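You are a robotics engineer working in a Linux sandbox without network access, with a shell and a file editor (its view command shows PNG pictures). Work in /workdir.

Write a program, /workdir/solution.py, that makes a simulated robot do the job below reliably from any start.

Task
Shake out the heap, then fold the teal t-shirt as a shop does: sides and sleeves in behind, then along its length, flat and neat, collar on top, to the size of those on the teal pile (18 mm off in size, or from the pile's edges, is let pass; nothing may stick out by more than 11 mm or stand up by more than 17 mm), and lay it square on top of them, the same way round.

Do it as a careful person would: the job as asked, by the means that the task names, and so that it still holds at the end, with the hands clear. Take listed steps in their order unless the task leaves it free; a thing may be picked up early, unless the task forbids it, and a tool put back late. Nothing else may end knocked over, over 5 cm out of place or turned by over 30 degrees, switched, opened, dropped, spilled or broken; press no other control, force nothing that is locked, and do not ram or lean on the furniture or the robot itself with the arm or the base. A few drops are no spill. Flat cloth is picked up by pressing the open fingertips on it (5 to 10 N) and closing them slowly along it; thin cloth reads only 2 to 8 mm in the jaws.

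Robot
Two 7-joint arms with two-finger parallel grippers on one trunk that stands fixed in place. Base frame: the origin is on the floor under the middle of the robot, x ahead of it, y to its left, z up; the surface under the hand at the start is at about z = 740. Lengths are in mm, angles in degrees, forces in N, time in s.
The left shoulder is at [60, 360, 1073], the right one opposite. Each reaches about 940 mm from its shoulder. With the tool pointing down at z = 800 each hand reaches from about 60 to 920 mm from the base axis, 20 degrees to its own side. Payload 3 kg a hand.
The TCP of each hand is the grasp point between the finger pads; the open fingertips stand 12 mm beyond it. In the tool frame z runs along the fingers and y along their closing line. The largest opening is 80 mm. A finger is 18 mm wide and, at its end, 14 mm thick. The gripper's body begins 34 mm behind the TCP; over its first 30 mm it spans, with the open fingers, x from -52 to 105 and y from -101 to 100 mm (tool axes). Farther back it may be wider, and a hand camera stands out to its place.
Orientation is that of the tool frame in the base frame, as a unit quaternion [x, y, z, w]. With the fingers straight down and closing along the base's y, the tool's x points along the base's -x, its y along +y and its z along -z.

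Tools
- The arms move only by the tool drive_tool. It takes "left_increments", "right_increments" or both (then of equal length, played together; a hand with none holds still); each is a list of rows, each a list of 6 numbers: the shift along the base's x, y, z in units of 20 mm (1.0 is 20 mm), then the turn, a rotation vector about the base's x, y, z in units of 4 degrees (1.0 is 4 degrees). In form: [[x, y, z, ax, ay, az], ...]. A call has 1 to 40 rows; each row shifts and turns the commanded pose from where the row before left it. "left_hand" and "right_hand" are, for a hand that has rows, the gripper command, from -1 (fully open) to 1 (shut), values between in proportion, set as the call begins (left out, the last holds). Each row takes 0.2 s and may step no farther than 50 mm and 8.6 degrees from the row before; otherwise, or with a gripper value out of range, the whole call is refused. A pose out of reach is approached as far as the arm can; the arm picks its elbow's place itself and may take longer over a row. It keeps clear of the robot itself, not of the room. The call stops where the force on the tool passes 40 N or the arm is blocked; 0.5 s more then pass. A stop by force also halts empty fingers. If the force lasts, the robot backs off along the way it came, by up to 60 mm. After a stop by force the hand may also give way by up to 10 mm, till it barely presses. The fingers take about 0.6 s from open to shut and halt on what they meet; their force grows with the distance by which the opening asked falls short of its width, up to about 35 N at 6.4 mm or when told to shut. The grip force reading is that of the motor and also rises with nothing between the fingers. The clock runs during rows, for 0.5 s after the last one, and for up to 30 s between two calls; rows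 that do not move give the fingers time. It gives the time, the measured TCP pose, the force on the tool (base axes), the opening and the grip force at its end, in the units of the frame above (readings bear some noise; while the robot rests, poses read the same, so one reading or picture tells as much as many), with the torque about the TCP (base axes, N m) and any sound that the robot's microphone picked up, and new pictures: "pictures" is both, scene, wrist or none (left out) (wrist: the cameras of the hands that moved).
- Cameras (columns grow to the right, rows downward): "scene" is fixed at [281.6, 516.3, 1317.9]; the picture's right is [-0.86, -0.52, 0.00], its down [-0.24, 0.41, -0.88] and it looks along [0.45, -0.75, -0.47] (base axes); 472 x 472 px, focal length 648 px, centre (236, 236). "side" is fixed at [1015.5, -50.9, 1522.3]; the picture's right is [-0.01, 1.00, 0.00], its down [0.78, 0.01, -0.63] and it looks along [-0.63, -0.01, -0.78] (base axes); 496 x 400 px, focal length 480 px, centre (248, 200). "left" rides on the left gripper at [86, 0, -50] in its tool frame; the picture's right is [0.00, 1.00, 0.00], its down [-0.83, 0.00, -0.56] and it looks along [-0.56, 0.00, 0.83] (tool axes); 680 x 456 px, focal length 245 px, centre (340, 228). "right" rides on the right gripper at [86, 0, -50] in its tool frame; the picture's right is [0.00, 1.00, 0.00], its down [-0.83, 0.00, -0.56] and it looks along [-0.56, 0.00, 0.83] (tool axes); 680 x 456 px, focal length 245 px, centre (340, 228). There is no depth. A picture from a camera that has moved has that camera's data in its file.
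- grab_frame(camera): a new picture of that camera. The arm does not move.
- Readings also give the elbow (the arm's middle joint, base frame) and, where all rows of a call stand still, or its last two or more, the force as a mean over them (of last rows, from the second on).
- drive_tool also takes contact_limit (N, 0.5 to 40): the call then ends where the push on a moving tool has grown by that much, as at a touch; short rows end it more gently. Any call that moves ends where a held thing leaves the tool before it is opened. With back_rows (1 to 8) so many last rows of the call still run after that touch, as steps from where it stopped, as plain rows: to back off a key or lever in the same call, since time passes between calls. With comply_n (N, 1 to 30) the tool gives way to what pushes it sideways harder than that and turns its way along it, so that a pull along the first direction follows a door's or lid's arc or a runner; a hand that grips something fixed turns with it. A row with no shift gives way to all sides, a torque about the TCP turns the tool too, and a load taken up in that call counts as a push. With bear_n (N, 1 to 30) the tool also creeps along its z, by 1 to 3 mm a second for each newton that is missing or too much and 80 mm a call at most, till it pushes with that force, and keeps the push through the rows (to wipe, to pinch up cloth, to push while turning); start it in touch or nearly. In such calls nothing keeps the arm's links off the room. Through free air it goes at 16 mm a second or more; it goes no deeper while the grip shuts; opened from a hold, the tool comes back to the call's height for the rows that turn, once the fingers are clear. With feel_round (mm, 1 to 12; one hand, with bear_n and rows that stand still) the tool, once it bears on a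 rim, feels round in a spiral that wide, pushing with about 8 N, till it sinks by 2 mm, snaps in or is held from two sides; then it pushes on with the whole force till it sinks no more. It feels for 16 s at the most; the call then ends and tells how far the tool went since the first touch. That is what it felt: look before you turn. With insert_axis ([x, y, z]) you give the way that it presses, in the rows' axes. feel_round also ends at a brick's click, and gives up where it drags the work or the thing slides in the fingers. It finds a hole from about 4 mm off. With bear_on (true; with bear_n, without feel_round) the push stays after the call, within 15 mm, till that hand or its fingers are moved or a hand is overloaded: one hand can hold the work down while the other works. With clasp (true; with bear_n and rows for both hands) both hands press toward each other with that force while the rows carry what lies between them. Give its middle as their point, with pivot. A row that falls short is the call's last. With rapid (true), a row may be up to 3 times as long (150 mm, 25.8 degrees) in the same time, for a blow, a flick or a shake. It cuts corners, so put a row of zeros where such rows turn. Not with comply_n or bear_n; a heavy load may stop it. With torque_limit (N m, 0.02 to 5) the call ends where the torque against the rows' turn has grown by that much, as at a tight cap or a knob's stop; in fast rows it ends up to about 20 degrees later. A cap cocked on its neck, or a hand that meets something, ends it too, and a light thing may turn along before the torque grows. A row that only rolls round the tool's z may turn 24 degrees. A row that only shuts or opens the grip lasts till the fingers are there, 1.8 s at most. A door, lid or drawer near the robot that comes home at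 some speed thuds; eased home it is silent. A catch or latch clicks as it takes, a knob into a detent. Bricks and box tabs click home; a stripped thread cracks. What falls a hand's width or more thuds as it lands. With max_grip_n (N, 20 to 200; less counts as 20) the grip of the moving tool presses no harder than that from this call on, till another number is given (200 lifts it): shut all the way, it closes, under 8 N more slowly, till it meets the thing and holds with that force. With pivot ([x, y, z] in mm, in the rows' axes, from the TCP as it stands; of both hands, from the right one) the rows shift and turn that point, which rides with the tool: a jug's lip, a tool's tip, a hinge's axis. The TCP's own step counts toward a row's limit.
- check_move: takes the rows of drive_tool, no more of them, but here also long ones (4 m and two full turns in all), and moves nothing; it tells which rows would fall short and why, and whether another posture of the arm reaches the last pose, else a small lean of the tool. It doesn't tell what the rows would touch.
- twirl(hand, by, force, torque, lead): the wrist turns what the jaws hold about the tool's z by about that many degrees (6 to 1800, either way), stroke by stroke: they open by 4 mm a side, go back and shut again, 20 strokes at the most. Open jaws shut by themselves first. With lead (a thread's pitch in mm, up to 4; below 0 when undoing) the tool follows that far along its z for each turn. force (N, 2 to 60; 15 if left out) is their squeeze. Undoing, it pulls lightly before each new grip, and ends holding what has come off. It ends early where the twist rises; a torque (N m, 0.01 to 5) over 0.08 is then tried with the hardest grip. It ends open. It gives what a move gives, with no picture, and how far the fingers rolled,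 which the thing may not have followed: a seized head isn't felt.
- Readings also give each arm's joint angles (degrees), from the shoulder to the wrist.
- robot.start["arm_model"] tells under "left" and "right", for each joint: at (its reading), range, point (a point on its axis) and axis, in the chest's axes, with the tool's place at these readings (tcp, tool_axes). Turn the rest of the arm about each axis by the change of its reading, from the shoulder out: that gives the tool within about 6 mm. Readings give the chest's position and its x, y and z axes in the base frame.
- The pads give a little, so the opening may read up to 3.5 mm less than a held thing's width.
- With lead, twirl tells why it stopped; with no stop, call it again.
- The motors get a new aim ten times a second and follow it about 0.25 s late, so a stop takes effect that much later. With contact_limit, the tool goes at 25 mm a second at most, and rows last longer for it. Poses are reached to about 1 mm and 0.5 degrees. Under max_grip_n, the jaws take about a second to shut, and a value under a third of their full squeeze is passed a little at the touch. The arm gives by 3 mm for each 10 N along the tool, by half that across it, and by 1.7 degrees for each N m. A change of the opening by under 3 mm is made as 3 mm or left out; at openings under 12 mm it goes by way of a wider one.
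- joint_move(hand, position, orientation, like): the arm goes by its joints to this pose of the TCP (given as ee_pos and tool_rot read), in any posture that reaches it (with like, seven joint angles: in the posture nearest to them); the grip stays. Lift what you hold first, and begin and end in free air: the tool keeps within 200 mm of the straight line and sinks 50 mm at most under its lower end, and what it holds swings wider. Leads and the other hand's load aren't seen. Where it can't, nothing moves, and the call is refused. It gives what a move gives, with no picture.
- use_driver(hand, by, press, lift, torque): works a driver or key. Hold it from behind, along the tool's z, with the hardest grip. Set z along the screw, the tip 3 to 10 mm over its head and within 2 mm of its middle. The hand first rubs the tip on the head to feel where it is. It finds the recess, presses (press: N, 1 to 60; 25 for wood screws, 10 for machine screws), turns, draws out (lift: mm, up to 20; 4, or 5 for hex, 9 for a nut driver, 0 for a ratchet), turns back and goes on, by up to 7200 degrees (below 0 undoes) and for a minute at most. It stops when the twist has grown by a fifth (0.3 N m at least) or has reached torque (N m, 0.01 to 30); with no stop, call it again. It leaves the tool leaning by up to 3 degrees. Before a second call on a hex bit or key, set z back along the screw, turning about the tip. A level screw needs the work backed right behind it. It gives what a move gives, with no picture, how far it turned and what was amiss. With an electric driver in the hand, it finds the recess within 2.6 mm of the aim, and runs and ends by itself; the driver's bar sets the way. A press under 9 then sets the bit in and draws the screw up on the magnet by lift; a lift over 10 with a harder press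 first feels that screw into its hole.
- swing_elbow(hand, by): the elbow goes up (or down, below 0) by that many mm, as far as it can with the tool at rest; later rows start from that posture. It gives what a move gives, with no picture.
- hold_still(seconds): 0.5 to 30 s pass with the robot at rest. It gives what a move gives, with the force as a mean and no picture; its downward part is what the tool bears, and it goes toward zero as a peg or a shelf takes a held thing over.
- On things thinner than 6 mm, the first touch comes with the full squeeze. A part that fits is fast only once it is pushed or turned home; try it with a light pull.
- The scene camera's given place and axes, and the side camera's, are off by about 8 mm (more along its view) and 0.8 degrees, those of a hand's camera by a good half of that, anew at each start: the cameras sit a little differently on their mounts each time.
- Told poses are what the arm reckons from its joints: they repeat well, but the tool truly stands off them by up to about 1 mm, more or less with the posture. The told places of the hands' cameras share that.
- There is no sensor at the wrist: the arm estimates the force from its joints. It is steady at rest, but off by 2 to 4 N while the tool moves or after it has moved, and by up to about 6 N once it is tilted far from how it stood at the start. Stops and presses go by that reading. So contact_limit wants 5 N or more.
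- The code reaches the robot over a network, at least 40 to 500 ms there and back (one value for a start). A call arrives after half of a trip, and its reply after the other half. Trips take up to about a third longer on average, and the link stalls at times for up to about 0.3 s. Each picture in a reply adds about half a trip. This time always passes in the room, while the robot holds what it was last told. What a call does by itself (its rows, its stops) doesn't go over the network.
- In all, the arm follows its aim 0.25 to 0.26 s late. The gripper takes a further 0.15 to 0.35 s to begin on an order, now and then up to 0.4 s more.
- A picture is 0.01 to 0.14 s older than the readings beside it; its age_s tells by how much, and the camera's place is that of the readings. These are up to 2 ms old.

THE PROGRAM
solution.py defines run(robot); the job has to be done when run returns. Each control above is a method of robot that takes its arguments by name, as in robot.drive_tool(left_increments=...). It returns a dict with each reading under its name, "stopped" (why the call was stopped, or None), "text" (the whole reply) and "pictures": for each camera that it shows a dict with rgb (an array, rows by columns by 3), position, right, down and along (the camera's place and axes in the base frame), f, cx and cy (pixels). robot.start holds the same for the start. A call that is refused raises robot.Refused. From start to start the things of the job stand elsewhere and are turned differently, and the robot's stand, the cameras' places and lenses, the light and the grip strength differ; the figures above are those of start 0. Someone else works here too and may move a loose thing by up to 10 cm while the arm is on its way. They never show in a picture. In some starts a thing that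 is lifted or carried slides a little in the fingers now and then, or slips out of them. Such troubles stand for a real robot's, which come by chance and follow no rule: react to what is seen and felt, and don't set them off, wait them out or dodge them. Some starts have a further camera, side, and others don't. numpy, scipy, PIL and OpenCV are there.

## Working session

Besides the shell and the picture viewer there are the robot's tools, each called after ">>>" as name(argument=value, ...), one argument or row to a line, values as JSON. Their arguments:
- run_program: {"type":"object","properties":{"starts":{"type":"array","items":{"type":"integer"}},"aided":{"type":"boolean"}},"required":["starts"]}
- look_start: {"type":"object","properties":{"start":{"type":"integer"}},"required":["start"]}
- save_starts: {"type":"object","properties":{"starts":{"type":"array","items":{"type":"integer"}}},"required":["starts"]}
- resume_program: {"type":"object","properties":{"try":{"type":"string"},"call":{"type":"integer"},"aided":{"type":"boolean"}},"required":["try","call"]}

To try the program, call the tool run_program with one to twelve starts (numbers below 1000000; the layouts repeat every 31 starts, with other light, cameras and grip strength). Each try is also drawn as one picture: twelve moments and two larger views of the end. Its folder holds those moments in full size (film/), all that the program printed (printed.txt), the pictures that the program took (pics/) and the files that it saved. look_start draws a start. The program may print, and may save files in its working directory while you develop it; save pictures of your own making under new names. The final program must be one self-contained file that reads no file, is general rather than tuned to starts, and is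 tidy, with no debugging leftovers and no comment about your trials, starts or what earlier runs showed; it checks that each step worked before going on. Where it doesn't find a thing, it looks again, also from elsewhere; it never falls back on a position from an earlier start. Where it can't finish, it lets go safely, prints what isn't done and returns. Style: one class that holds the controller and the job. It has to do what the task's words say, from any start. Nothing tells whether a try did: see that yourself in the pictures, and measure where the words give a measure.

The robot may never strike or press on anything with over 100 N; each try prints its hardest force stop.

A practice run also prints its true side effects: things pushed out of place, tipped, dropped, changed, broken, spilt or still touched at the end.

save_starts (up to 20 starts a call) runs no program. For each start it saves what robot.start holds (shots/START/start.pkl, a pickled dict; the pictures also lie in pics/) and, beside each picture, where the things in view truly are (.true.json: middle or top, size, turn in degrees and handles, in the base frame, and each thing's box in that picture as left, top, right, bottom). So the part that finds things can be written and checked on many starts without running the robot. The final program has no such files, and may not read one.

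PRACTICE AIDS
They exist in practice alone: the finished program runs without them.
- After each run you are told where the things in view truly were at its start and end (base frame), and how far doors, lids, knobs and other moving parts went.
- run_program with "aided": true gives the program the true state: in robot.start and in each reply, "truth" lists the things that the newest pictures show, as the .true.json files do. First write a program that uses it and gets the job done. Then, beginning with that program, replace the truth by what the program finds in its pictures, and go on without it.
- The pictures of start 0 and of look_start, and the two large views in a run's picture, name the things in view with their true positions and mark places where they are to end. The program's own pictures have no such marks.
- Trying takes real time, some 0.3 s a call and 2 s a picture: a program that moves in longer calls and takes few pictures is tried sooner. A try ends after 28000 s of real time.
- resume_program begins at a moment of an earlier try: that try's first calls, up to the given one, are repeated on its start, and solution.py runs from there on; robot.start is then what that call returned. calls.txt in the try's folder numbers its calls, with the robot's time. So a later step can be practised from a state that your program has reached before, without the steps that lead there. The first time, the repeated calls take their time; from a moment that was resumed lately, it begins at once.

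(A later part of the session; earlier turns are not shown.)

View /tmp/m.png

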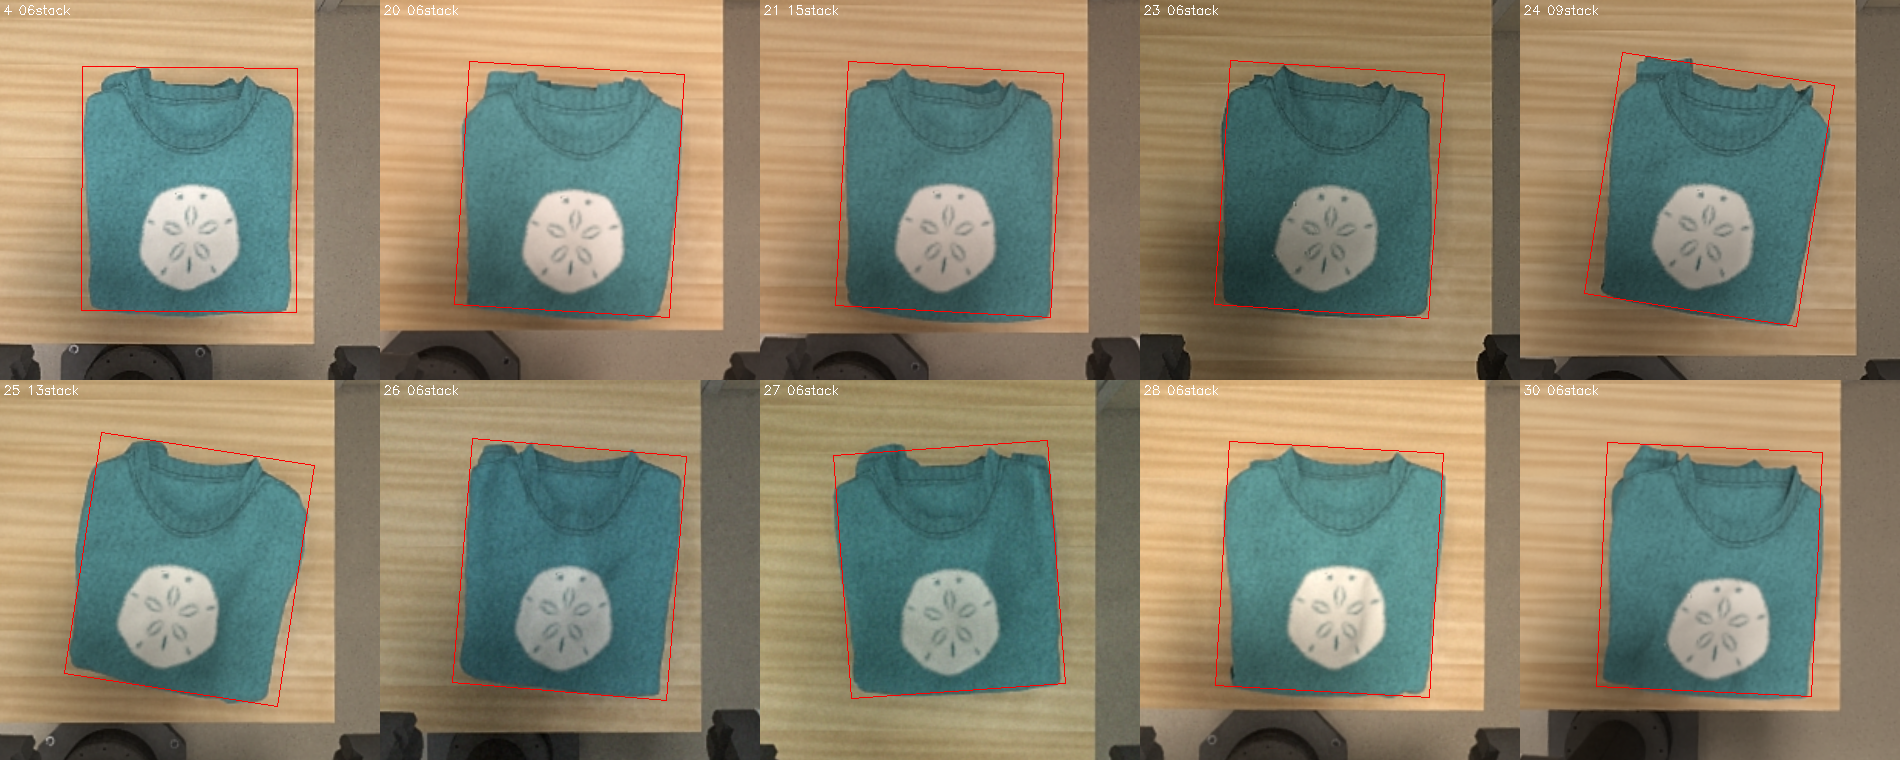

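```bash
cd /workdir && wc -l dev/main.py && sed -n 1,330p dev/main.py
```

```text
997 dev/main.py
"""Shakes out a t-shirt, folds it as a shop does and lays it on the pile.

Each fold is made in the air: the hands pinch the cloth on the crease, lift it so that the rest hangs behind, and
lay it down again. All that is seen comes from the hand cameras, redrawn as seen from above.

A pose is (x, y, z, yaw, lean along x, lean along y); at yaw 0 the fingers close along the base's y.
A frame is (x, y, heading). In the shirt's pattern u runs from the collar to the hem and v across.
"""
import itertools
from types import SimpleNamespace

import cv2
import numpy as np
from scipy.optimize import least_squares
from scipy.spatial import cKDTree
from scipy.spatial.transform import Rotation

HANDS = ("left", "right")
DOWN = Rotation.from_quat([0, 1, 0, 0])
UP = np.array([0, 0, 1, 0, 0, 0])
WRIST_OVER = [-35, 30, 25, 138, -125, 10, -65]  # a posture that can point outward close to the trunk
TABLE = 740.0
PILE_TOP = TABLE + 41
HALF = np.array([(13, 0), (9, 28), (0, 51), (13, 64), (47, 147), (119, 266), (214, 210), (202, 169),
                 (478, 170)], float)  # half of the open shirt's outline: collar, shoulder, sleeve, side, hem
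LENGTH = HALF[-1, 0]
CREASE = 99  # from the shirt's middle line to where its sides are folded in
INSET = 18  # from the strip's edges to the pinches that fold it along its length
FAR_END = 122  # from the pile's middle to its collar end
PATS = ((55, 24), (55, -24), (80, 0), (28, 0), (0, -24), (0, 24), (-28, 0), (-55, 24), (-55, -24), (-103, -24),
        (-103, 24))
TRIES = 14


# ---- geometry ----

def require(condition, trouble):
    if not condition:
        raise RuntimeError(trouble)


def unit(v):
    return np.asarray(v, float) / max(np.linalg.norm(v), 1e-9)


def heading(v):
    return np.degrees(np.arctan2(v[1], v[0]))


def wrapped(degrees):
    return (degrees + 180) % 360 - 180


def ray(degrees):
    return np.array([np.cos(np.radians(degrees)), np.sin(np.radians(degrees))])


def across(v):
    return np.array([-v[1], v[0]])


def rotation(pose):
    lean = Rotation.from_rotvec([pose[5], -pose[4], 0], degrees=True)
    return lean * Rotation.from_euler("z", pose[3], degrees=True) * DOWN


def leaned(point, z, yaw, lean):
    """The leaned pose whose fingers stay in the upright plane that they have at that yaw."""
    tilt = Rotation.from_rotvec([lean[1], -lean[0], 0], degrees=True)
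    ridge = tilt.inv().apply(np.cross(np.r_[across(ray(yaw)), 0], tilt.apply([0, 0, 1])))
    return np.r_[point, z, yaw + wrapped(heading(ridge) - yaw), lean]


def increments(track):
    """The rows of drive_tool that lead through these poses."""
    track = np.array(track)
    turns = Rotation.concatenate([rotation(p) for p in track])
    return np.c_[np.diff(track[:, :3], axis=0) / 20, (turns[1:] * turns[:-1].inv()).as_rotvec(degrees=True) / 4]


def place(frame, points):
    """Points given in a frame, in the base's axes."""
    axis = ray(frame[2])
    return np.asarray(points, float) @ np.array([axis, across(axis)]) + frame[:2]


def local(frame, points):
    """Points given in the base's axes, in a frame."""
    axis = ray(frame[2])
    return (np.asarray(points, float) - frame[:2]) @ np.array([axis, across(axis)]).T


def encloses(outline, point):
    return cv2.pointPolygonTest(outline.astype("f4"), tuple(float(c) for c in point), False) > 0


def box(length, width):
    return np.array([(1, 1), (-1, 1), (-1, -1), (1, -1)]) * [length / 2, width / 2]


def trace(polygon, step=4.0):
    """Evenly spaced points round a polygon, with their outward normals."""
    ring = np.vstack([polygon, polygon[:1]])
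    way = np.r_[0, np.cumsum(np.linalg.norm(np.diff(ring, axis=0), axis=1))]
    at = np.linspace(0, way[-1], max(int(way[-1] / step), 8), endpoint=False)
    points = np.c_[np.interp(at, way, ring[:, 0]), np.interp(at, way, ring[:, 1])]
    along = np.roll(points, -1, 0) - np.roll(points, 1, 0)
    along /= np.linalg.norm(along, axis=1, keepdims=True) + 1e-9
    turn = np.sign(cv2.contourArea(points.astype("f4"), oriented=True))
    return points, turn * np.c_[along[:, 1], -along[:, 0]]


def pattern(folded=0):
    """The traced outline of the shirt with so many of its sides folded in, the one of negative v first."""
    narrow = np.vstack([HALF[:4], (np.interp(CREASE, HALF[3:5, 1], HALF[3:5, 0]), CREASE), (LENGTH, CREASE)])
    far, near = (narrow if folded > k else HALF for k in (1, 0))
    return trace(np.vstack([far, near[:0:-1] * [1, -1]]))


def sleeve(side):
    """The stretch of the open shirt's outline round one sleeve."""
    points, normals = pattern()
    near = np.linalg.norm(points - (120, 180 * side), axis=1) < 125
    return points[near], normals[near]


# ---- pictures ----

def project(cam, points):
    d = np.asarray(points, float) - cam["position"]
    depth = np.maximum(d @ cam["along"], 1e-3)
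    return np.stack([cam["cx"] + cam["f"] * (d @ cam["right"]) / depth,
                     cam["cy"] + cam["f"] * (d @ cam["down"]) / depth], -1) - 0.5


def sight_lines(cam, pixels):
    p = np.asarray(pixels, float) + 0.5
    rays = (cam["along"] + np.outer((p[:, 0] - cam["cx"]) / cam["f"], cam["right"])
            + np.outer((p[:, 1] - cam["cy"]) / cam["f"], cam["down"]))
    return rays / np.linalg.norm(rays, axis=1, keepdims=True)


def corrected(cam, mount):
    """A hand camera's data with its mount's offset (mm) and twist (degrees), in its own axes, put right."""
    axes = np.array([cam["right"], cam["down"], cam["along"]])
    right, down, along = Rotation.from_rotvec(mount[3:6], degrees=True).as_matrix().T @ axes
    return dict(cam, position=cam["position"] + mount[:3] @ axes, right=right, down=down, along=along)


def top_view(cam, z, centre, half=520, step=1.5):
    """A picture redrawn as seen from straight above on a level plane, with masks of what is seen and what is teal."""
    origin, steps = np.asarray(centre, float) - half, step * np.arange(int(2 * half / step))
    x, y = np.meshgrid(origin[0] + steps, origin[1] + steps)
    uv = np.clip(project(cam, np.stack([x, y, np.full_like(x, z)], -1)), -9, 9999).astype("f4")
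    rgb = cv2.remap(cam["rgb"].astype("f4"), uv[..., 0], uv[..., 1], cv2.INTER_LINEAR)
    seen = (uv.min(-1) > 1) & (uv < np.array(cam["rgb"].shape[1::-1]) - 2).all(-1)
    r, g, b = cv2.split(cv2.GaussianBlur(rgb, (0, 0), 1.0))
    cold = (g + b) / 2
    teal = ((cold - r > 0.08 * (cold + r) + 2) & (g > 1.1 * r) & seen).astype("u1")
    teal = cv2.morphologyEx(teal, cv2.MORPH_OPEN, np.ones((3, 3), "u1"))
    return SimpleNamespace(cam=cam, z=z, origin=origin, step=step, rgb=rgb, seen=seen, teal=teal)


def cells(view, points):
    return np.round((np.asarray(points) - view.origin) / view.step).astype("i4")


def outlines(view, mask, least=4000):
    """The outlines of a mask's patches of at least that area, the largest first."""
    found = cv2.findContours(mask, cv2.RETR_EXTERNAL, cv2.CHAIN_APPROX_NONE)[0]
    found = sorted((c for c in found if cv2.contourArea(c) * view.step ** 2 > least), key=cv2.contourArea)
    return [c[:, 0] * view.step + view.origin for c in found[::-1]]


def prints(view, least=300):
    """The middles of the light patches that teal cloth surrounds."""
    found, tree = cv2.findContours(view.teal, cv2.RETR_CCOMP, cv2.CHAIN_APPROX_NONE)
    middles = []
    for contour, link in zip(found, tree[0] if found else []):
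        m = cv2.moments(contour)
        if link[3] >= 0 and m["m00"] * view.step ** 2 > least:
            red, _, blue = np.median(view.rgb[cv2.fillPoly(np.zeros_like(view.teal), [contour], 1) > 0], axis=0)
            if blue > 0.74 * red and red > 1.3 * np.median(view.rgb[view.teal > 0][:, 0]):
                middles.append(np.array([m["m10"], m["m01"]]) / m["m00"] * view.step + view.origin)
    return middles


def calibrate(shots, centre):
    """The mounts of the hand cameras at which the sight lines to the same features meet."""
    sift = cv2.SIFT_create(900, contrastThreshold=0.008, enable_precise_upscale=True)
    marks = []
    for _, cam in shots:
        view = top_view(cam, TABLE + 20, centre, 450, 1.6)
        grey = np.clip(view.rgb.mean(2), 0, 255).astype("u1")
        keys, codes = sift.detectAndCompute(grey, cv2.erode(view.seen.astype("u1"), np.ones((15, 15), "u1")))
        at = np.array([k.pt for k in keys]).reshape(-1, 2) * view.step + view.origin
        marks.append(SimpleNamespace(at=at, pixels=project(cam, np.c_[at, np.full(len(at), view.z)]), codes=codes))
    pairs = []
    for (j, b), (i, a) in itertools.combinations(enumerate(marks), 2):
        if min(len(a.at), len(b.at)) > 1:
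            good = np.array([(m.queryIdx, m.trainIdx) for m, n in cv2.BFMatcher().knnMatch(a.codes, b.codes, 2)
                             if m.distance < 0.8 * n.distance], int).reshape(-1, 2)
            good = good[np.linalg.norm(a.at[good[:, 0]] - b.at[good[:, 1]], axis=1) < 45]
            pairs.append((i, j, a.pixels[good[:, 0]], b.pixels[good[:, 1]]))

    def misses(mounts):
        cams = [corrected(cam, mounts.reshape(2, -1)[HANDS.index(hand)]) for hand, cam in shots]
        gaps = [mounts / np.tile([5, 5, 5, 0.5, 0.5, 0.5], 2)]
        for i, j, first, second in pairs:
            normal = np.cross(sight_lines(cams[i], first), sight_lines(cams[j], second))
            base = cams[i]["position"] - cams[j]["position"]
            gaps.append(normal @ base / (np.linalg.norm(normal, axis=1) + 0.03))
        return np.concatenate(gaps)

    x = np.zeros(12)
    for scale in (5.0, 1.0):
        x = least_squares(misses, x, loss="cauchy", f_scale=scale, max_nfev=15).x
    return dict(zip(HANDS, x.reshape(2, -1)))


# ---- shapes ----

def settle(model, outline, frame, reaches=(25, 15, 10, 7, 7), weights=1):
    """Slides a traced model onto a seen outline; gives the frame and each model point's miss."""
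    points, normals = model
    seen, seen_normals = trace(outline, 3.0)
    seen_normals = sum(np.roll(seen_normals, k, 0) for k in (-1, 0, 1)) / 3
    tree = cKDTree(np.c_[seen, 14 * seen_normals])
    frame = np.array(frame, float)
    for reach in (*reaches, None):
        p, n = place(frame, points), place(np.r_[0, 0, frame[2]], normals)
        miss, nearest = tree.query(np.c_[p, 14 * n])
        if reach is None:
            return frame, miss
        w = weights / (1 + (miss / reach) ** 4)
        arm = p - frame[:2]
        jacobian = np.c_[n, np.radians(arm[:, 0] * n[:, 1] - arm[:, 1] * n[:, 0])]
        gap = ((seen[nearest] - p) * n).sum(1)
        frame += np.linalg.solve(jacobian.T @ (jacobian * w[:, None]) + 0.05 * np.eye(3), jacobian.T @ (w * gap))


def closest(fits):
    return max(fits, key=lambda fit: np.sum(1 / (1 + (fit[1] / 10) ** 4)))


def match(model, outline, headings=range(0, 360, 8)):
    """The frame at which most of a traced model lies on a seen outline, with each point's miss."""
    size, cell = 192, 6.0
    middle = model[0].mean(0)
    seen, seen_normals = trace(outline)
    origin = seen.mean(0) - cell * size / 2

    def field(points, normals):
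        grid = np.zeros((size, size), complex)
        at = np.round(points / cell).astype(int) % size
        np.add.at(grid, (at[:, 0], at[:, 1]), normals[:, 0] + 1j * normals[:, 1])
        return np.fft.fft2(grid)

    k = np.fft.fftfreq(size)
    target = field(seen - origin, seen_normals) * np.exp(-2 * (np.pi * 1.5) ** 2 * (k[:, None] ** 2 + k ** 2))
    guesses = []
    for angle in headings:
        turn = np.r_[0, 0, angle]
        score = np.fft.ifft2(target * field(place(turn, model[0] - middle), place(turn, model[1])).conj()).real
        best = np.unravel_index(score.argmax(), score.shape)
        guesses.append((score.max(), np.r_[origin + cell * np.array(best) - place(turn, middle), angle]))
    return closest(settle(model, outline, frame) for _, frame in sorted(guesses, key=lambda g: -g[0])[:5])


def square_up(outline, frame, size):
    """Sets each side of a rectangle on the outline; gives its frame, its size and the share of it that was seen."""
    points, normals = trace(outline, 2.0)
    frame, size = np.array(frame, float), np.array(size, float)
    for reach in (30, 18, 10, 8):
        p, n = local(frame, points), local(np.r_[0, 0, frame[2]], normals)
        sides, turns, weights, share = np.array([size / 2, -size / 2]).T, [], [], []
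        for axis, (k, sign) in itertools.product((0, 1), enumerate((1, -1))):
            near = ((abs(p[:, axis] - sides[axis, k]) < reach) & (sign * n[:, axis] > 0.6)
                    & (abs(p[:, 1 - axis]) < 0.45 * size[1 - axis]))
            share.append(min(near.sum() * 2.0 / (0.9 * size[1 - axis]), 1))
            if near.sum() > 15:
                slope, sides[axis, k] = np.polyfit(p[near, 1 - axis], p[near, axis], 1)
                turns.append(slope if axis else -slope)
                weights.append(p[near, 1 - axis].var() * near.sum())
        turn = np.average(turns, weights=weights) if turns else 0.0
        frame = np.r_[place(frame, sides.mean(1)), frame[2] + np.degrees(turn)]
        size = sides[:, 0] - sides[:, 1]
    return frame, size, float(np.mean(share))


def find_pile(view):
    """The folded shirt that shows its print, as (frame with its axis toward the collar, size); else None."""
    size, to_middle, found = (225, 200), 39, []
    model = trace(box(*size))
    for middle, outline in itertools.product(prints(view, 4000), outlines(view, view.teal)):
        if encloses(outline, middle):
            frame, _ = closest(settle(model, outline, np.r_[middle + to_middle * ray(a), a]) for a in range(0, 360, 15))
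            found.append(min((square_up(outline, frame + [0, 0, a], size) for a in (0, 90, 180, 270)),
                             key=lambda f: np.linalg.norm(local(f[0], middle) + [to_middle, 0]) - 30 * f[2]))
    frame, size, share = max(found, key=lambda f: f[2], default=(None, None, 0))
    return (np.r_[frame[:2], wrapped(frame[2])], size) if share > 0.8 else None


def find_table(views, point):
    """The table's edge between the robot and a point on the table, as a frame whose axis points inward."""
    votes = seen = 0
    for view in views:
        r, _, b = cv2.split(cv2.blur(view.rgb, (3, 3)) + 1)
        warmth = np.log(r / b) + 0.15 * np.log(r)
        cloth = cv2.dilate(view.teal, np.ones((7, 7), "u1")) > 0
        near = cv2.circle(np.zeros_like(view.teal), tuple(cells(view, point)), int(190 / view.step), 1, -1) > 0
        wood = np.percentile(warmth[near & view.seen & ~cloth], 65)
        votes = votes + (((warmth > wood - 0.2) | cloth) & view.seen)
        seen = seen + view.seen
    top = cv2.morphologyEx((votes > 0.5 * seen).astype("u1"), cv2.MORPH_OPEN, np.ones((9, 9), "u1"))
    found = outlines(views[0], top)
    require(found, "the table is not in sight")
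    points, lines = trace(found[0])[0], []
    for angle in np.arange(-80, 80, 0.5):
        depth = points @ ray(angle)
        facing = (depth < np.asarray(point) @ ray(angle)) & (np.linalg.norm(points - point, axis=1) < 600)
        counts, bins = np.histogram(depth[facing], np.arange(-200, 1000, 3.0))
        counts = np.convolve(counts, [1, 2, 1], "same")
        lines.append((counts.max(), np.r_[(bins[counts.argmax()] + 1.5) * ray(angle), angle]))
    return max(lines, key=lambda line: line[0])[1]


def tips(outline):
    """(point, outward direction) of an outline's corners, the sharpest first."""
    points, _ = trace(outline, 3.0)
```

```bash
cd /workdir && sed -n 330,680p dev/main.py
```

```text
    points, _ = trace(outline, 3.0)
    found, kept = [], []
    for i in set(cv2.convexHull(points.astype("f4"), returnPoints=False)[:, 0]):
        a, b = (unit(points[(i + k) % len(points)] - points[i]) for k in (-15, 15))
        found.append((a @ b, points[i], -unit(a + b)))
    for _, tip, way in sorted(found, key=lambda t: -t[0]):
        if all(np.linalg.norm(tip - other) > 40 for other, _ in kept):
            kept.append((tip, way))
    return kept


class ShirtFolder:
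    def __init__(self, robot):
        self.robot = robot
        self.read = robot.start
        chest = np.array(robot.start["chest position"])
        self.shoulder = {h: chest + robot.start["arm_model"][h]["point"][0] for h in HANDS}
        self.aim = {h: self.measured(h, 0.0) for h in HANDS}
        self.mount = {h: np.zeros(6) for h in HANDS}
        self.pile = self.pile_size = self.edge = None
        self.near = self.depth = self.line = self.start = self.hem_side = self.work = self.strip = None
        self.middle = self.outline = self.model = self.frame = self.next_corner = None
        self.face_up = self.laid = False
        self.missed = np.zeros(2)
        self.regrips = self.drawn = self.room = self.aside = 0

    # ---- the arms ----

    def measured(self, hand, near_yaw):
        turn = Rotation.from_quat(self.read[hand + "_tool_rot"])
        z = turn.apply([0, 0, 1])
        pose = np.r_[self.read[hand + "_ee_pos"], 0, unit(z[:2]) * np.degrees(np.arccos(np.clip(-z[2], -1, 1)))]
        yaw = (rotation(pose).inv() * turn).as_rotvec(degrees=True)[2]
        pose[3] = near_yaw + wrapped(-yaw - near_yaw)
        return pose

    def moved(self, hand, dz):
        return self.aim[hand] + dz * UP

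    def stretch(self, hand, pose):
        """How far the wrist is from the shoulder; the arm spans from 235 to 713."""
        lean = np.radians(np.linalg.norm(pose[4:]))
        z = np.r_[np.sin(lean) * unit(pose[4:]), -np.cos(lean)]
        to = pose[:3] - 207 * z - self.shoulder[hand]
        return np.hypot(to @ z, np.linalg.norm(to - (to @ z) * z) - 88)

    def outward(self, hand, point):
        return unit(np.asarray(point[:2]) - self.shoulder[hand][:2])

    def eased(self, hand, pose):
        """The pose, leaned (and at last drawn in) until the arm reaches it."""
        pose = np.array(pose, float)
        pose[2] = max(pose[2], TABLE + 10)
        out = self.outward(hand, pose)
        side = 1 if hand == "right" else -1
        pose[3] = heading(out) + side * np.clip(side * (pose[3] - heading(out)), -108, 198)
        while self.stretch(hand, pose) < 235 and pose[4:] @ out > -30:
            pose[4:] -= 0.5 * out
        while self.stretch(hand, pose) > 713:
            if pose[4:] @ out < 60:
                pose[4:] += 0.25 * out
            else:
                pose[:2] -= 2 * out
        return pose

    def drive(self, rows, grip=None, **options):
        """One call of drive_tool; grip gives openings in mm."""
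        arguments = {h + "_increments": r for h, r in rows.items()}
        arguments.update({h + "_hand": float(np.clip(1 - w / 40, -1, 1)) for h, w in (grip or {}).items()})
        self.read = self.robot.drive_tool(**arguments, **options)
        return self.read

    def leg(self, hand, start, end, count):
        """So many poses that the arm reaches, from one pose straight to another."""
        poses = [self.eased(hand, start + (end - start) * i / count) for i in range(count + 1)]
        return [p + (start - poses[0]) * (1 - i / count) for i, p in enumerate(poses)]

    def tracks(self, paths, speed, rapid):
        """Cuts the hands' paths into equally many rows, each within a row's limits; speed is in mm a row."""
        track = {h: [self.aim[h]] for h in paths}
        for k, step in enumerate(np.broadcast_to(speed, len(next(iter(paths.values()))))):
            ends = {h: (track[h][-1], self.eased(h, path[k])) for h, path in paths.items()}
            count = max(1, *(int(np.ceil(np.linalg.norm((b - a)[:3]) / step - 1e-6)) for a, b in ends.values()))
            while True:
                legs = {h: self.leg(h, *ends[h], count) for h in paths}
                rows = np.vstack([increments(poses) for poses in legs.values()])
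                excess = max(np.linalg.norm(rows[:, 3:], axis=1).max() * 4 / 8.4,
                             np.linalg.norm(rows[:, :3], axis=1).max() * 20 / 49.8) / (3 if rapid else 1)
                if excess <= 1:
                    break
                count = max(count + 1, int(count * min(excess, 2)))
            for h in paths:
                track[h] += legs[h][1:]
        return track

    def glide(self, paths, speed=48.0, grip=None, rest=0, rapid=False, pictures="none"):
        """Moves one hand or both, in step, through poses; tells whether they got to the last."""
        track = self.tracks({h: np.atleast_2d(np.array(p, float)) for h, p in paths.items()}, speed, rapid)
        track = {h: t + t[-1:] * rest for h, t in track.items()}
        total = len(next(iter(track.values()))) - 1
        for first in range(0, total, 40):
            part = {h: t[first:first + 41] for h, t in track.items()}
            reply = self.drive({h: increments(t).tolist() for h, t in part.items()}, grip,
                               rapid=rapid, pictures=pictures if first + 40 >= total else "none")
            cut = bool(reply["stopped"]) or "out of reach" in reply["text"]
            for h, poses in part.items():
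                gaps = np.linalg.norm(np.array(poses)[:, :3] - reply[h + "_ee_pos"], axis=1)
                now = self.measured(h, poses[gaps.argmin() if cut else -1][3])
                self.aim[h] = now if cut or gaps[-1] > 25 else poses[-1]
            if cut:
                break
        return all(np.linalg.norm(self.aim[h] - t[-1]) < 12 for h, t in track.items())

    def swing(self, hand, pose, like=None):
        """Takes an empty hand to a pose by its joints, with the elbow outward unless a posture is given."""
        side = 1 if hand == "right" else -1
        self.read = self.robot.joint_move(hand=hand, position=pose[:3].tolist(),
                                          orientation=rotation(pose).as_quat().tolist(),
                                          like=like or [-40, 5, 40, 130, 0, 50, float(-side * pose[3])])
        self.aim[hand] = self.measured(hand, pose[3])

    def travel(self, poses, grip=None, pictures="none"):
        """Takes empty hands through free air, by their joints if the straight way is barred."""
        if not self.glide(poses, 100, grip, rest=1, rapid=True, pictures=pictures):
            for h in sorted(poses, key=lambda h: -abs(poses[h][1])):
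                self.swing(h, self.eased(h, poses[h]))
            require(self.glide(poses, 100, grip, rest=1, rapid=True, pictures=pictures), "a hand found no way")

    def reaches(self, paths):
        """Whether the arms can go through these poses, as far as the robot itself is in the way."""
        rows = {h + "_increments": increments([self.aim[h], *(self.eased(h, p) for p in path)]).tolist()
                for h, path in paths.items()}
        return "fall short" not in self.robot.check_move(**rows)["text"]

    @staticmethod
    def park(hand):
        side = 1 if hand == "left" else -1
        return np.array([500, side * 400, TABLE + 280, -side * 130, 0, 0], float)

    def withdraw(self, hands):
        """Takes empty hands away from each other, then out to their sides."""
        for h in hands:
            apart = (self.aim[h] - self.aim[HANDS[h == "left"]])[:2]
            if np.linalg.norm(apart) < 280:
                self.glide({h: self.aim[h] + np.r_[70 * unit(apart), 40, 0, 0, 0]}, 30)
        for h in sorted(hands, reverse=True):
            self.swing(h, self.park(h))

    # ---- hands on cloth ----

    def touching(self, hand, point, yaw):
        """The pose in which both fingertips touch the table at a point, leaned as far as the reach asks."""
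        camera = ray(yaw + 180)
        out = camera @ self.outward(hand, point)
        way = np.sign(out) * camera
        for lean in range(int(min(32 if out > 0 else 15, 7 + 30 * abs(out))) + 1):
            cos, sin = ray(lean)
            pose = np.r_[np.asarray(point) - 12 * sin * way, TABLE + 12 * cos + 6 * sin, yaw, lean * way]
            if 236 < self.stretch(hand, pose) < 711:
                return pose
        return None

    def grip_pose(self, hand, point, closing, slack):
        """A touching pose that closes along a heading, give or take a slack; None if out of reach."""
        azimuth = heading(self.outward(hand, point))
        side = 1 if hand == "right" else -1
        for off in sorted(np.arange(-slack, slack + 1, 5), key=abs):
            twist = (side * (closing + off - 90 - azimuth) - 22) % 180 + 22
            pose = self.touching(hand, point, azimuth + side * twist)
            if pose is not None:
                return pose
        return None

    def holding(self, *hands):
        return all(0.9 < self.read[h + "_width"] < 25 for h in hands)

    def pinch(self, poses, opening, thick=3.0, force=7):
        """Presses the open fingertips on the cloth and closes them."""
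        require(all(p is not None for p in poses.values()), "the cloth lies out of reach")
        grip = {h: opening for h in poses}
        if any(self.aim[h][2] < p[2] + 110 for h, p in poses.items()):
            self.glide({h: self.moved(h, max(p[2] + 110 - self.aim[h][2], 0)) for h, p in poses.items()}, grip=grip)
        if not self.glide({h: [p + 90 * UP, p + (thick + 25) * UP] for h, p in poses.items()}, (90, 35), grip, 1, True):
            self.travel({h: p + 90 * UP for h, p in poses.items()}, grip)
        require(self.glide({h: p + thick * UP for h, p in poses.items()}, 13), "a hand did not get to the cloth")
        still, shut = {h: [[0] * 6] for h in poses}, {h: 0 for h in poses}
        if self.drive(still, shut, bear_n=force)["stopped"]:
            for _ in range(3):
                if not self.drive(still, shut)["stopped"]:
                    break
            force = 0
        for h in poses:
            self.aim[h] = self.measured(h, self.aim[h][3]) - 0.3 * force * UP  # the arm gives under the push
        require(self.holding(*poses), "a pinch came up empty")

    def carry(self, paths, *pace, **options):
        """Moves hands that hold the cloth."""
        arrived = self.glide(paths, *pace, **options)
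        require(self.holding(*paths), "the cloth slipped out of a hand")
        require(arrived, "an arm was stopped on its way")

    def shake(self, hands, times):
        self.carry({h: [self.moved(h, -115), self.aim[h]] * times for h in hands}, 130, rapid=True)

    def lay(self, ends, way, height, tension, shakes=0, lead=0):
        """Lifts what the hands hold, and lays it down in a direction until they stand at their ends (x, y, yaw)."""
        middle = np.mean([end[:2] for end in ends.values()], axis=0)

        def pose(h, back, z, pull=tension):
            p = ends[h][:2] + unit(ends[h][:2] - middle) * pull / 2
            return np.r_[p - back * way, TABLE + z, ends[h][2], 0, 0]

        sweep = height - 8 + lead
        self.carry({h: [self.moved(h, 25), pose(h, sweep, height + 30 * bool(shakes))] for h in HANDS},
                   (25, 48), rest=0 if shakes else 3)
        if shakes:
            self.shake(HANDS, shakes)
        self.carry({h: [pose(h, sweep * 0.4 + 8, height * 0.4 + 13), pose(h, 22, 30), pose(h, 14, 22, 0)]
                    for h in HANDS}, (42, 30, 14))

    def let_go(self, hands, opening, rise=90):
        self.drive({h: [[0] * 6] for h in hands}, {h: opening for h in hands})
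        self.glide({h: self.moved(h, rise) for h in hands}, 45)

    def lay_out(self, hand):
        """Lets the shirt hang from one hand, and lays it along the table."""
        first, end = (self.start, self.start + 480) if hand == "left" else (190, self.hem_side + 80)
        turn = np.r_[self.aim[hand][3], 0, 0]
        path = [np.r_[self.aim[hand][:2], TABLE + 450], self.at(self.line, first, 450), self.at(self.line, end, 30)]
        if not self.glide({hand: [np.r_[point, turn] for point in path]}):
            self.glide({hand: np.r_[self.aim[hand][:2], TABLE + 70, turn]})
        self.middle = self.at(self.line, (first + end) / 2)
        self.let_go([hand], 70, 120)
        self.withdraw([hand])

    def put_down(self):
        """Lays what is still held on the table, and takes both hands away."""
        laden = [h for h in HANDS if self.holding(h) and self.aim[h][2] > TABLE + 45][:1]
        others = [h for h in HANDS if h not in laden]
        self.let_go(others, 70, 100)
        self.withdraw(others)
        for hand in laden:
            self.lay_out(hand)

    # ---- looking ----

    def camera(self, hand):
        return corrected(self.read["pictures"][hand], self.mount[hand])

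    def overhead(self, hand, point, height):
        """The pose that puts a hand's camera above a point, looking down."""
        azimuth = heading(self.outward(hand, point))
        side = 1 if hand == "right" else -1
        yaw = side * np.clip(180, side * azimuth + 150, side * azimuth + 200)
        way = ray(yaw + 180)
        return np.r_[np.asarray(point) - 75 * way, TABLE + height - 88, yaw, 34 * way]

    def look(self, hand, point, height, z=4):
        """A top view round a point, drawn for what lies z above the table."""
        poses = {hand: self.overhead(hand, point, height)}
        other = HANDS[hand == "left"]
        if not self.holding(other):
            poses[other] = self.park(other)
        self.travel(poses, {h: 80 for h in poses}, "wrist")
        return top_view(self.camera(hand), TABLE + z, point)

    def see_pile(self, z=30):
        """Finds the top shirt of the pile from above, looking from several places if need be."""
        first = self.park("right")[:2] + (120, 140) if self.pile is None else self.pile[:2]
        for shift in ((0, 0), (-60, 120), (-60, -140), (90, 0)):
            found = find_pile(self.look("right", first + shift, 470, z))
            if found:
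                self.pile, self.pile_size = found
                return True
        return False

    def shirt_outline(self, view):
        """The outline of the teal cloth that is not the pile, or None."""
        corners, eye = place(self.pile, box(*(self.pile_size + 36))), view.cam["position"]
        shadow = [eye[:2] + (corners - eye[:2]) * (eye[2] - view.z) / (eye[2] - z) for z in (TABLE, PILE_TOP)]
        hull = cv2.convexHull(np.vstack(shadow).astype("f4"))[:, 0]
        found = outlines(view, cv2.fillPoly(view.teal.copy(), [cells(view, hull)], 0), 9000)
        return found[0] if found else None

    def survey(self):
        """Calibrates the hand cameras, and finds the pile, the heap and the table's edge."""
        shots = []
        for left, right in (([560, 250, 1200, 0, -12, 0], [540, -250, 1200, 0, -12, 0]),
                            ([600, 200, 1180, -90, 0, 15], [600, -200, 1180, 90, 0, -15]),
                            ([640, 130, 1000, -180, 20, -15], [600, -220, 1000, 175, 20, 0]),
                            ([600, 200, 1200, -180, 30, 0], [560, -220, 1200, 175, 30, 0])):
            self.travel({"left": np.array(left), "right": np.array(right)}, pictures="wrist")
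            shots += [(h, self.read["pictures"][h]) for h in HANDS]
        self.mount = calibrate(shots, (650, -50))
        cams = [corrected(cam, self.mount[h]) for h, cam in shots]
        require(self.see_pile(), "the pile is not in sight")
        heaps = (self.shirt_outline(top_view(cam, TABLE + 10, (650, 0))) for cam in cams[::-2] + cams[-2::-2])
        self.middle = next((heap.mean(0) for heap in heaps if heap is not None), self.pile[:2])
        self.edge = find_table([top_view(cam, TABLE, (600, 50), 600, 4) for cam in cams[:4] + cams[6:]], self.middle)

    def see_shirt(self, model, point, height, headings=range(0, 360, 8), within=10):
        """Fits a traced model to the shirt; gives the share of it that fits."""
        view = self.look("left", point, height)
        self.outline = self.shirt_outline(view)
        require(self.outline is not None, "the shirt is not where it was laid")
        self.model, self.middle = model, self.outline.mean(0)
        self.frame, miss = match(model, self.outline, headings)
        self.face_up = any(encloses(self.outline, middle) for middle in prints(view))
        return np.mean(miss < within)

    def spot(self, point):
        """Where a point of the pattern lies, going by the part of the outline round it; also the heading there."""
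        weights = np.exp(-(np.linalg.norm(self.model[0] - point, axis=1) / 130) ** 2) + 0.004
        frame, _ = settle(self.model, self.outline, self.frame, (30, 20, 12, 8, 8), weights)
        return place(frame, point), frame[2]

    def side_line(self, v):
        """The frame of the straight line through a folded side."""
        p = local(self.frame, trace(self.outline, 3.0)[0])
        p = p[(abs(p[:, 1] - v) < 45) & (p[:, 0] > 60) & (p[:, 0] < 450)]
        require(len(p) > 50, "a folded side is not in sight")
        slope, offset = np.polyfit(p[:, 0], p[:, 1], 1)
        return np.r_[place(self.frame, (0, offset)), self.frame[2] + np.degrees(np.arctan(slope))]

    def at(self, depth, side, z=None):
        """A place given by its depth from the table's edge and its way along that edge, to the left."""
        p = place(self.edge, (depth, side))
        return p if z is None else np.r_[p, TABLE + z]

    def plan(self):
        """Sets out where the shirt is spread (work) and folded (strip): left of the pile, its hem toward it."""
        self.near = self.edge[:2] @ ray(self.edge[2])
        pile_side = local(self.edge, place(self.pile, box(*self.pile_size)))[:, 1].max()
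        self.hem_side = max(pile_side + 55, -130)
        self.depth = max(200, 600 - self.near)
        self.line, self.start = self.depth - 50, max(self.hem_side + 110, 30)
        work = self.at(np.clip(285, 560 - self.near, 675 - self.near), self.hem_side + LENGTH)
        strip = self.at(max(14, 410 - self.near) + CREASE, max(pile_side + 38, -130) + LENGTH)
        self.work, self.strip = np.r_[work, self.edge[2] - 90], np.r_[strip, self.edge[2] - 90]

    # ---- shaking out ----

    def take_corner(self):
        """Pinches the shirt with the left hand by a sleeve, by the corner chosen before or by the sharpest one."""
        for point, height in ((self.middle, 400), (place(self.work, (240, 0)), 560), (self.pile[:2] + (0, 150), 560)):
            outline = self.shirt_outline(self.look("left", point, height, z=8))
            if outline is not None:
                break
        self.laid = outline is None
        require(not self.laid, "the shirt is not in sight on the table")
        self.middle = outline.mean(0)
```

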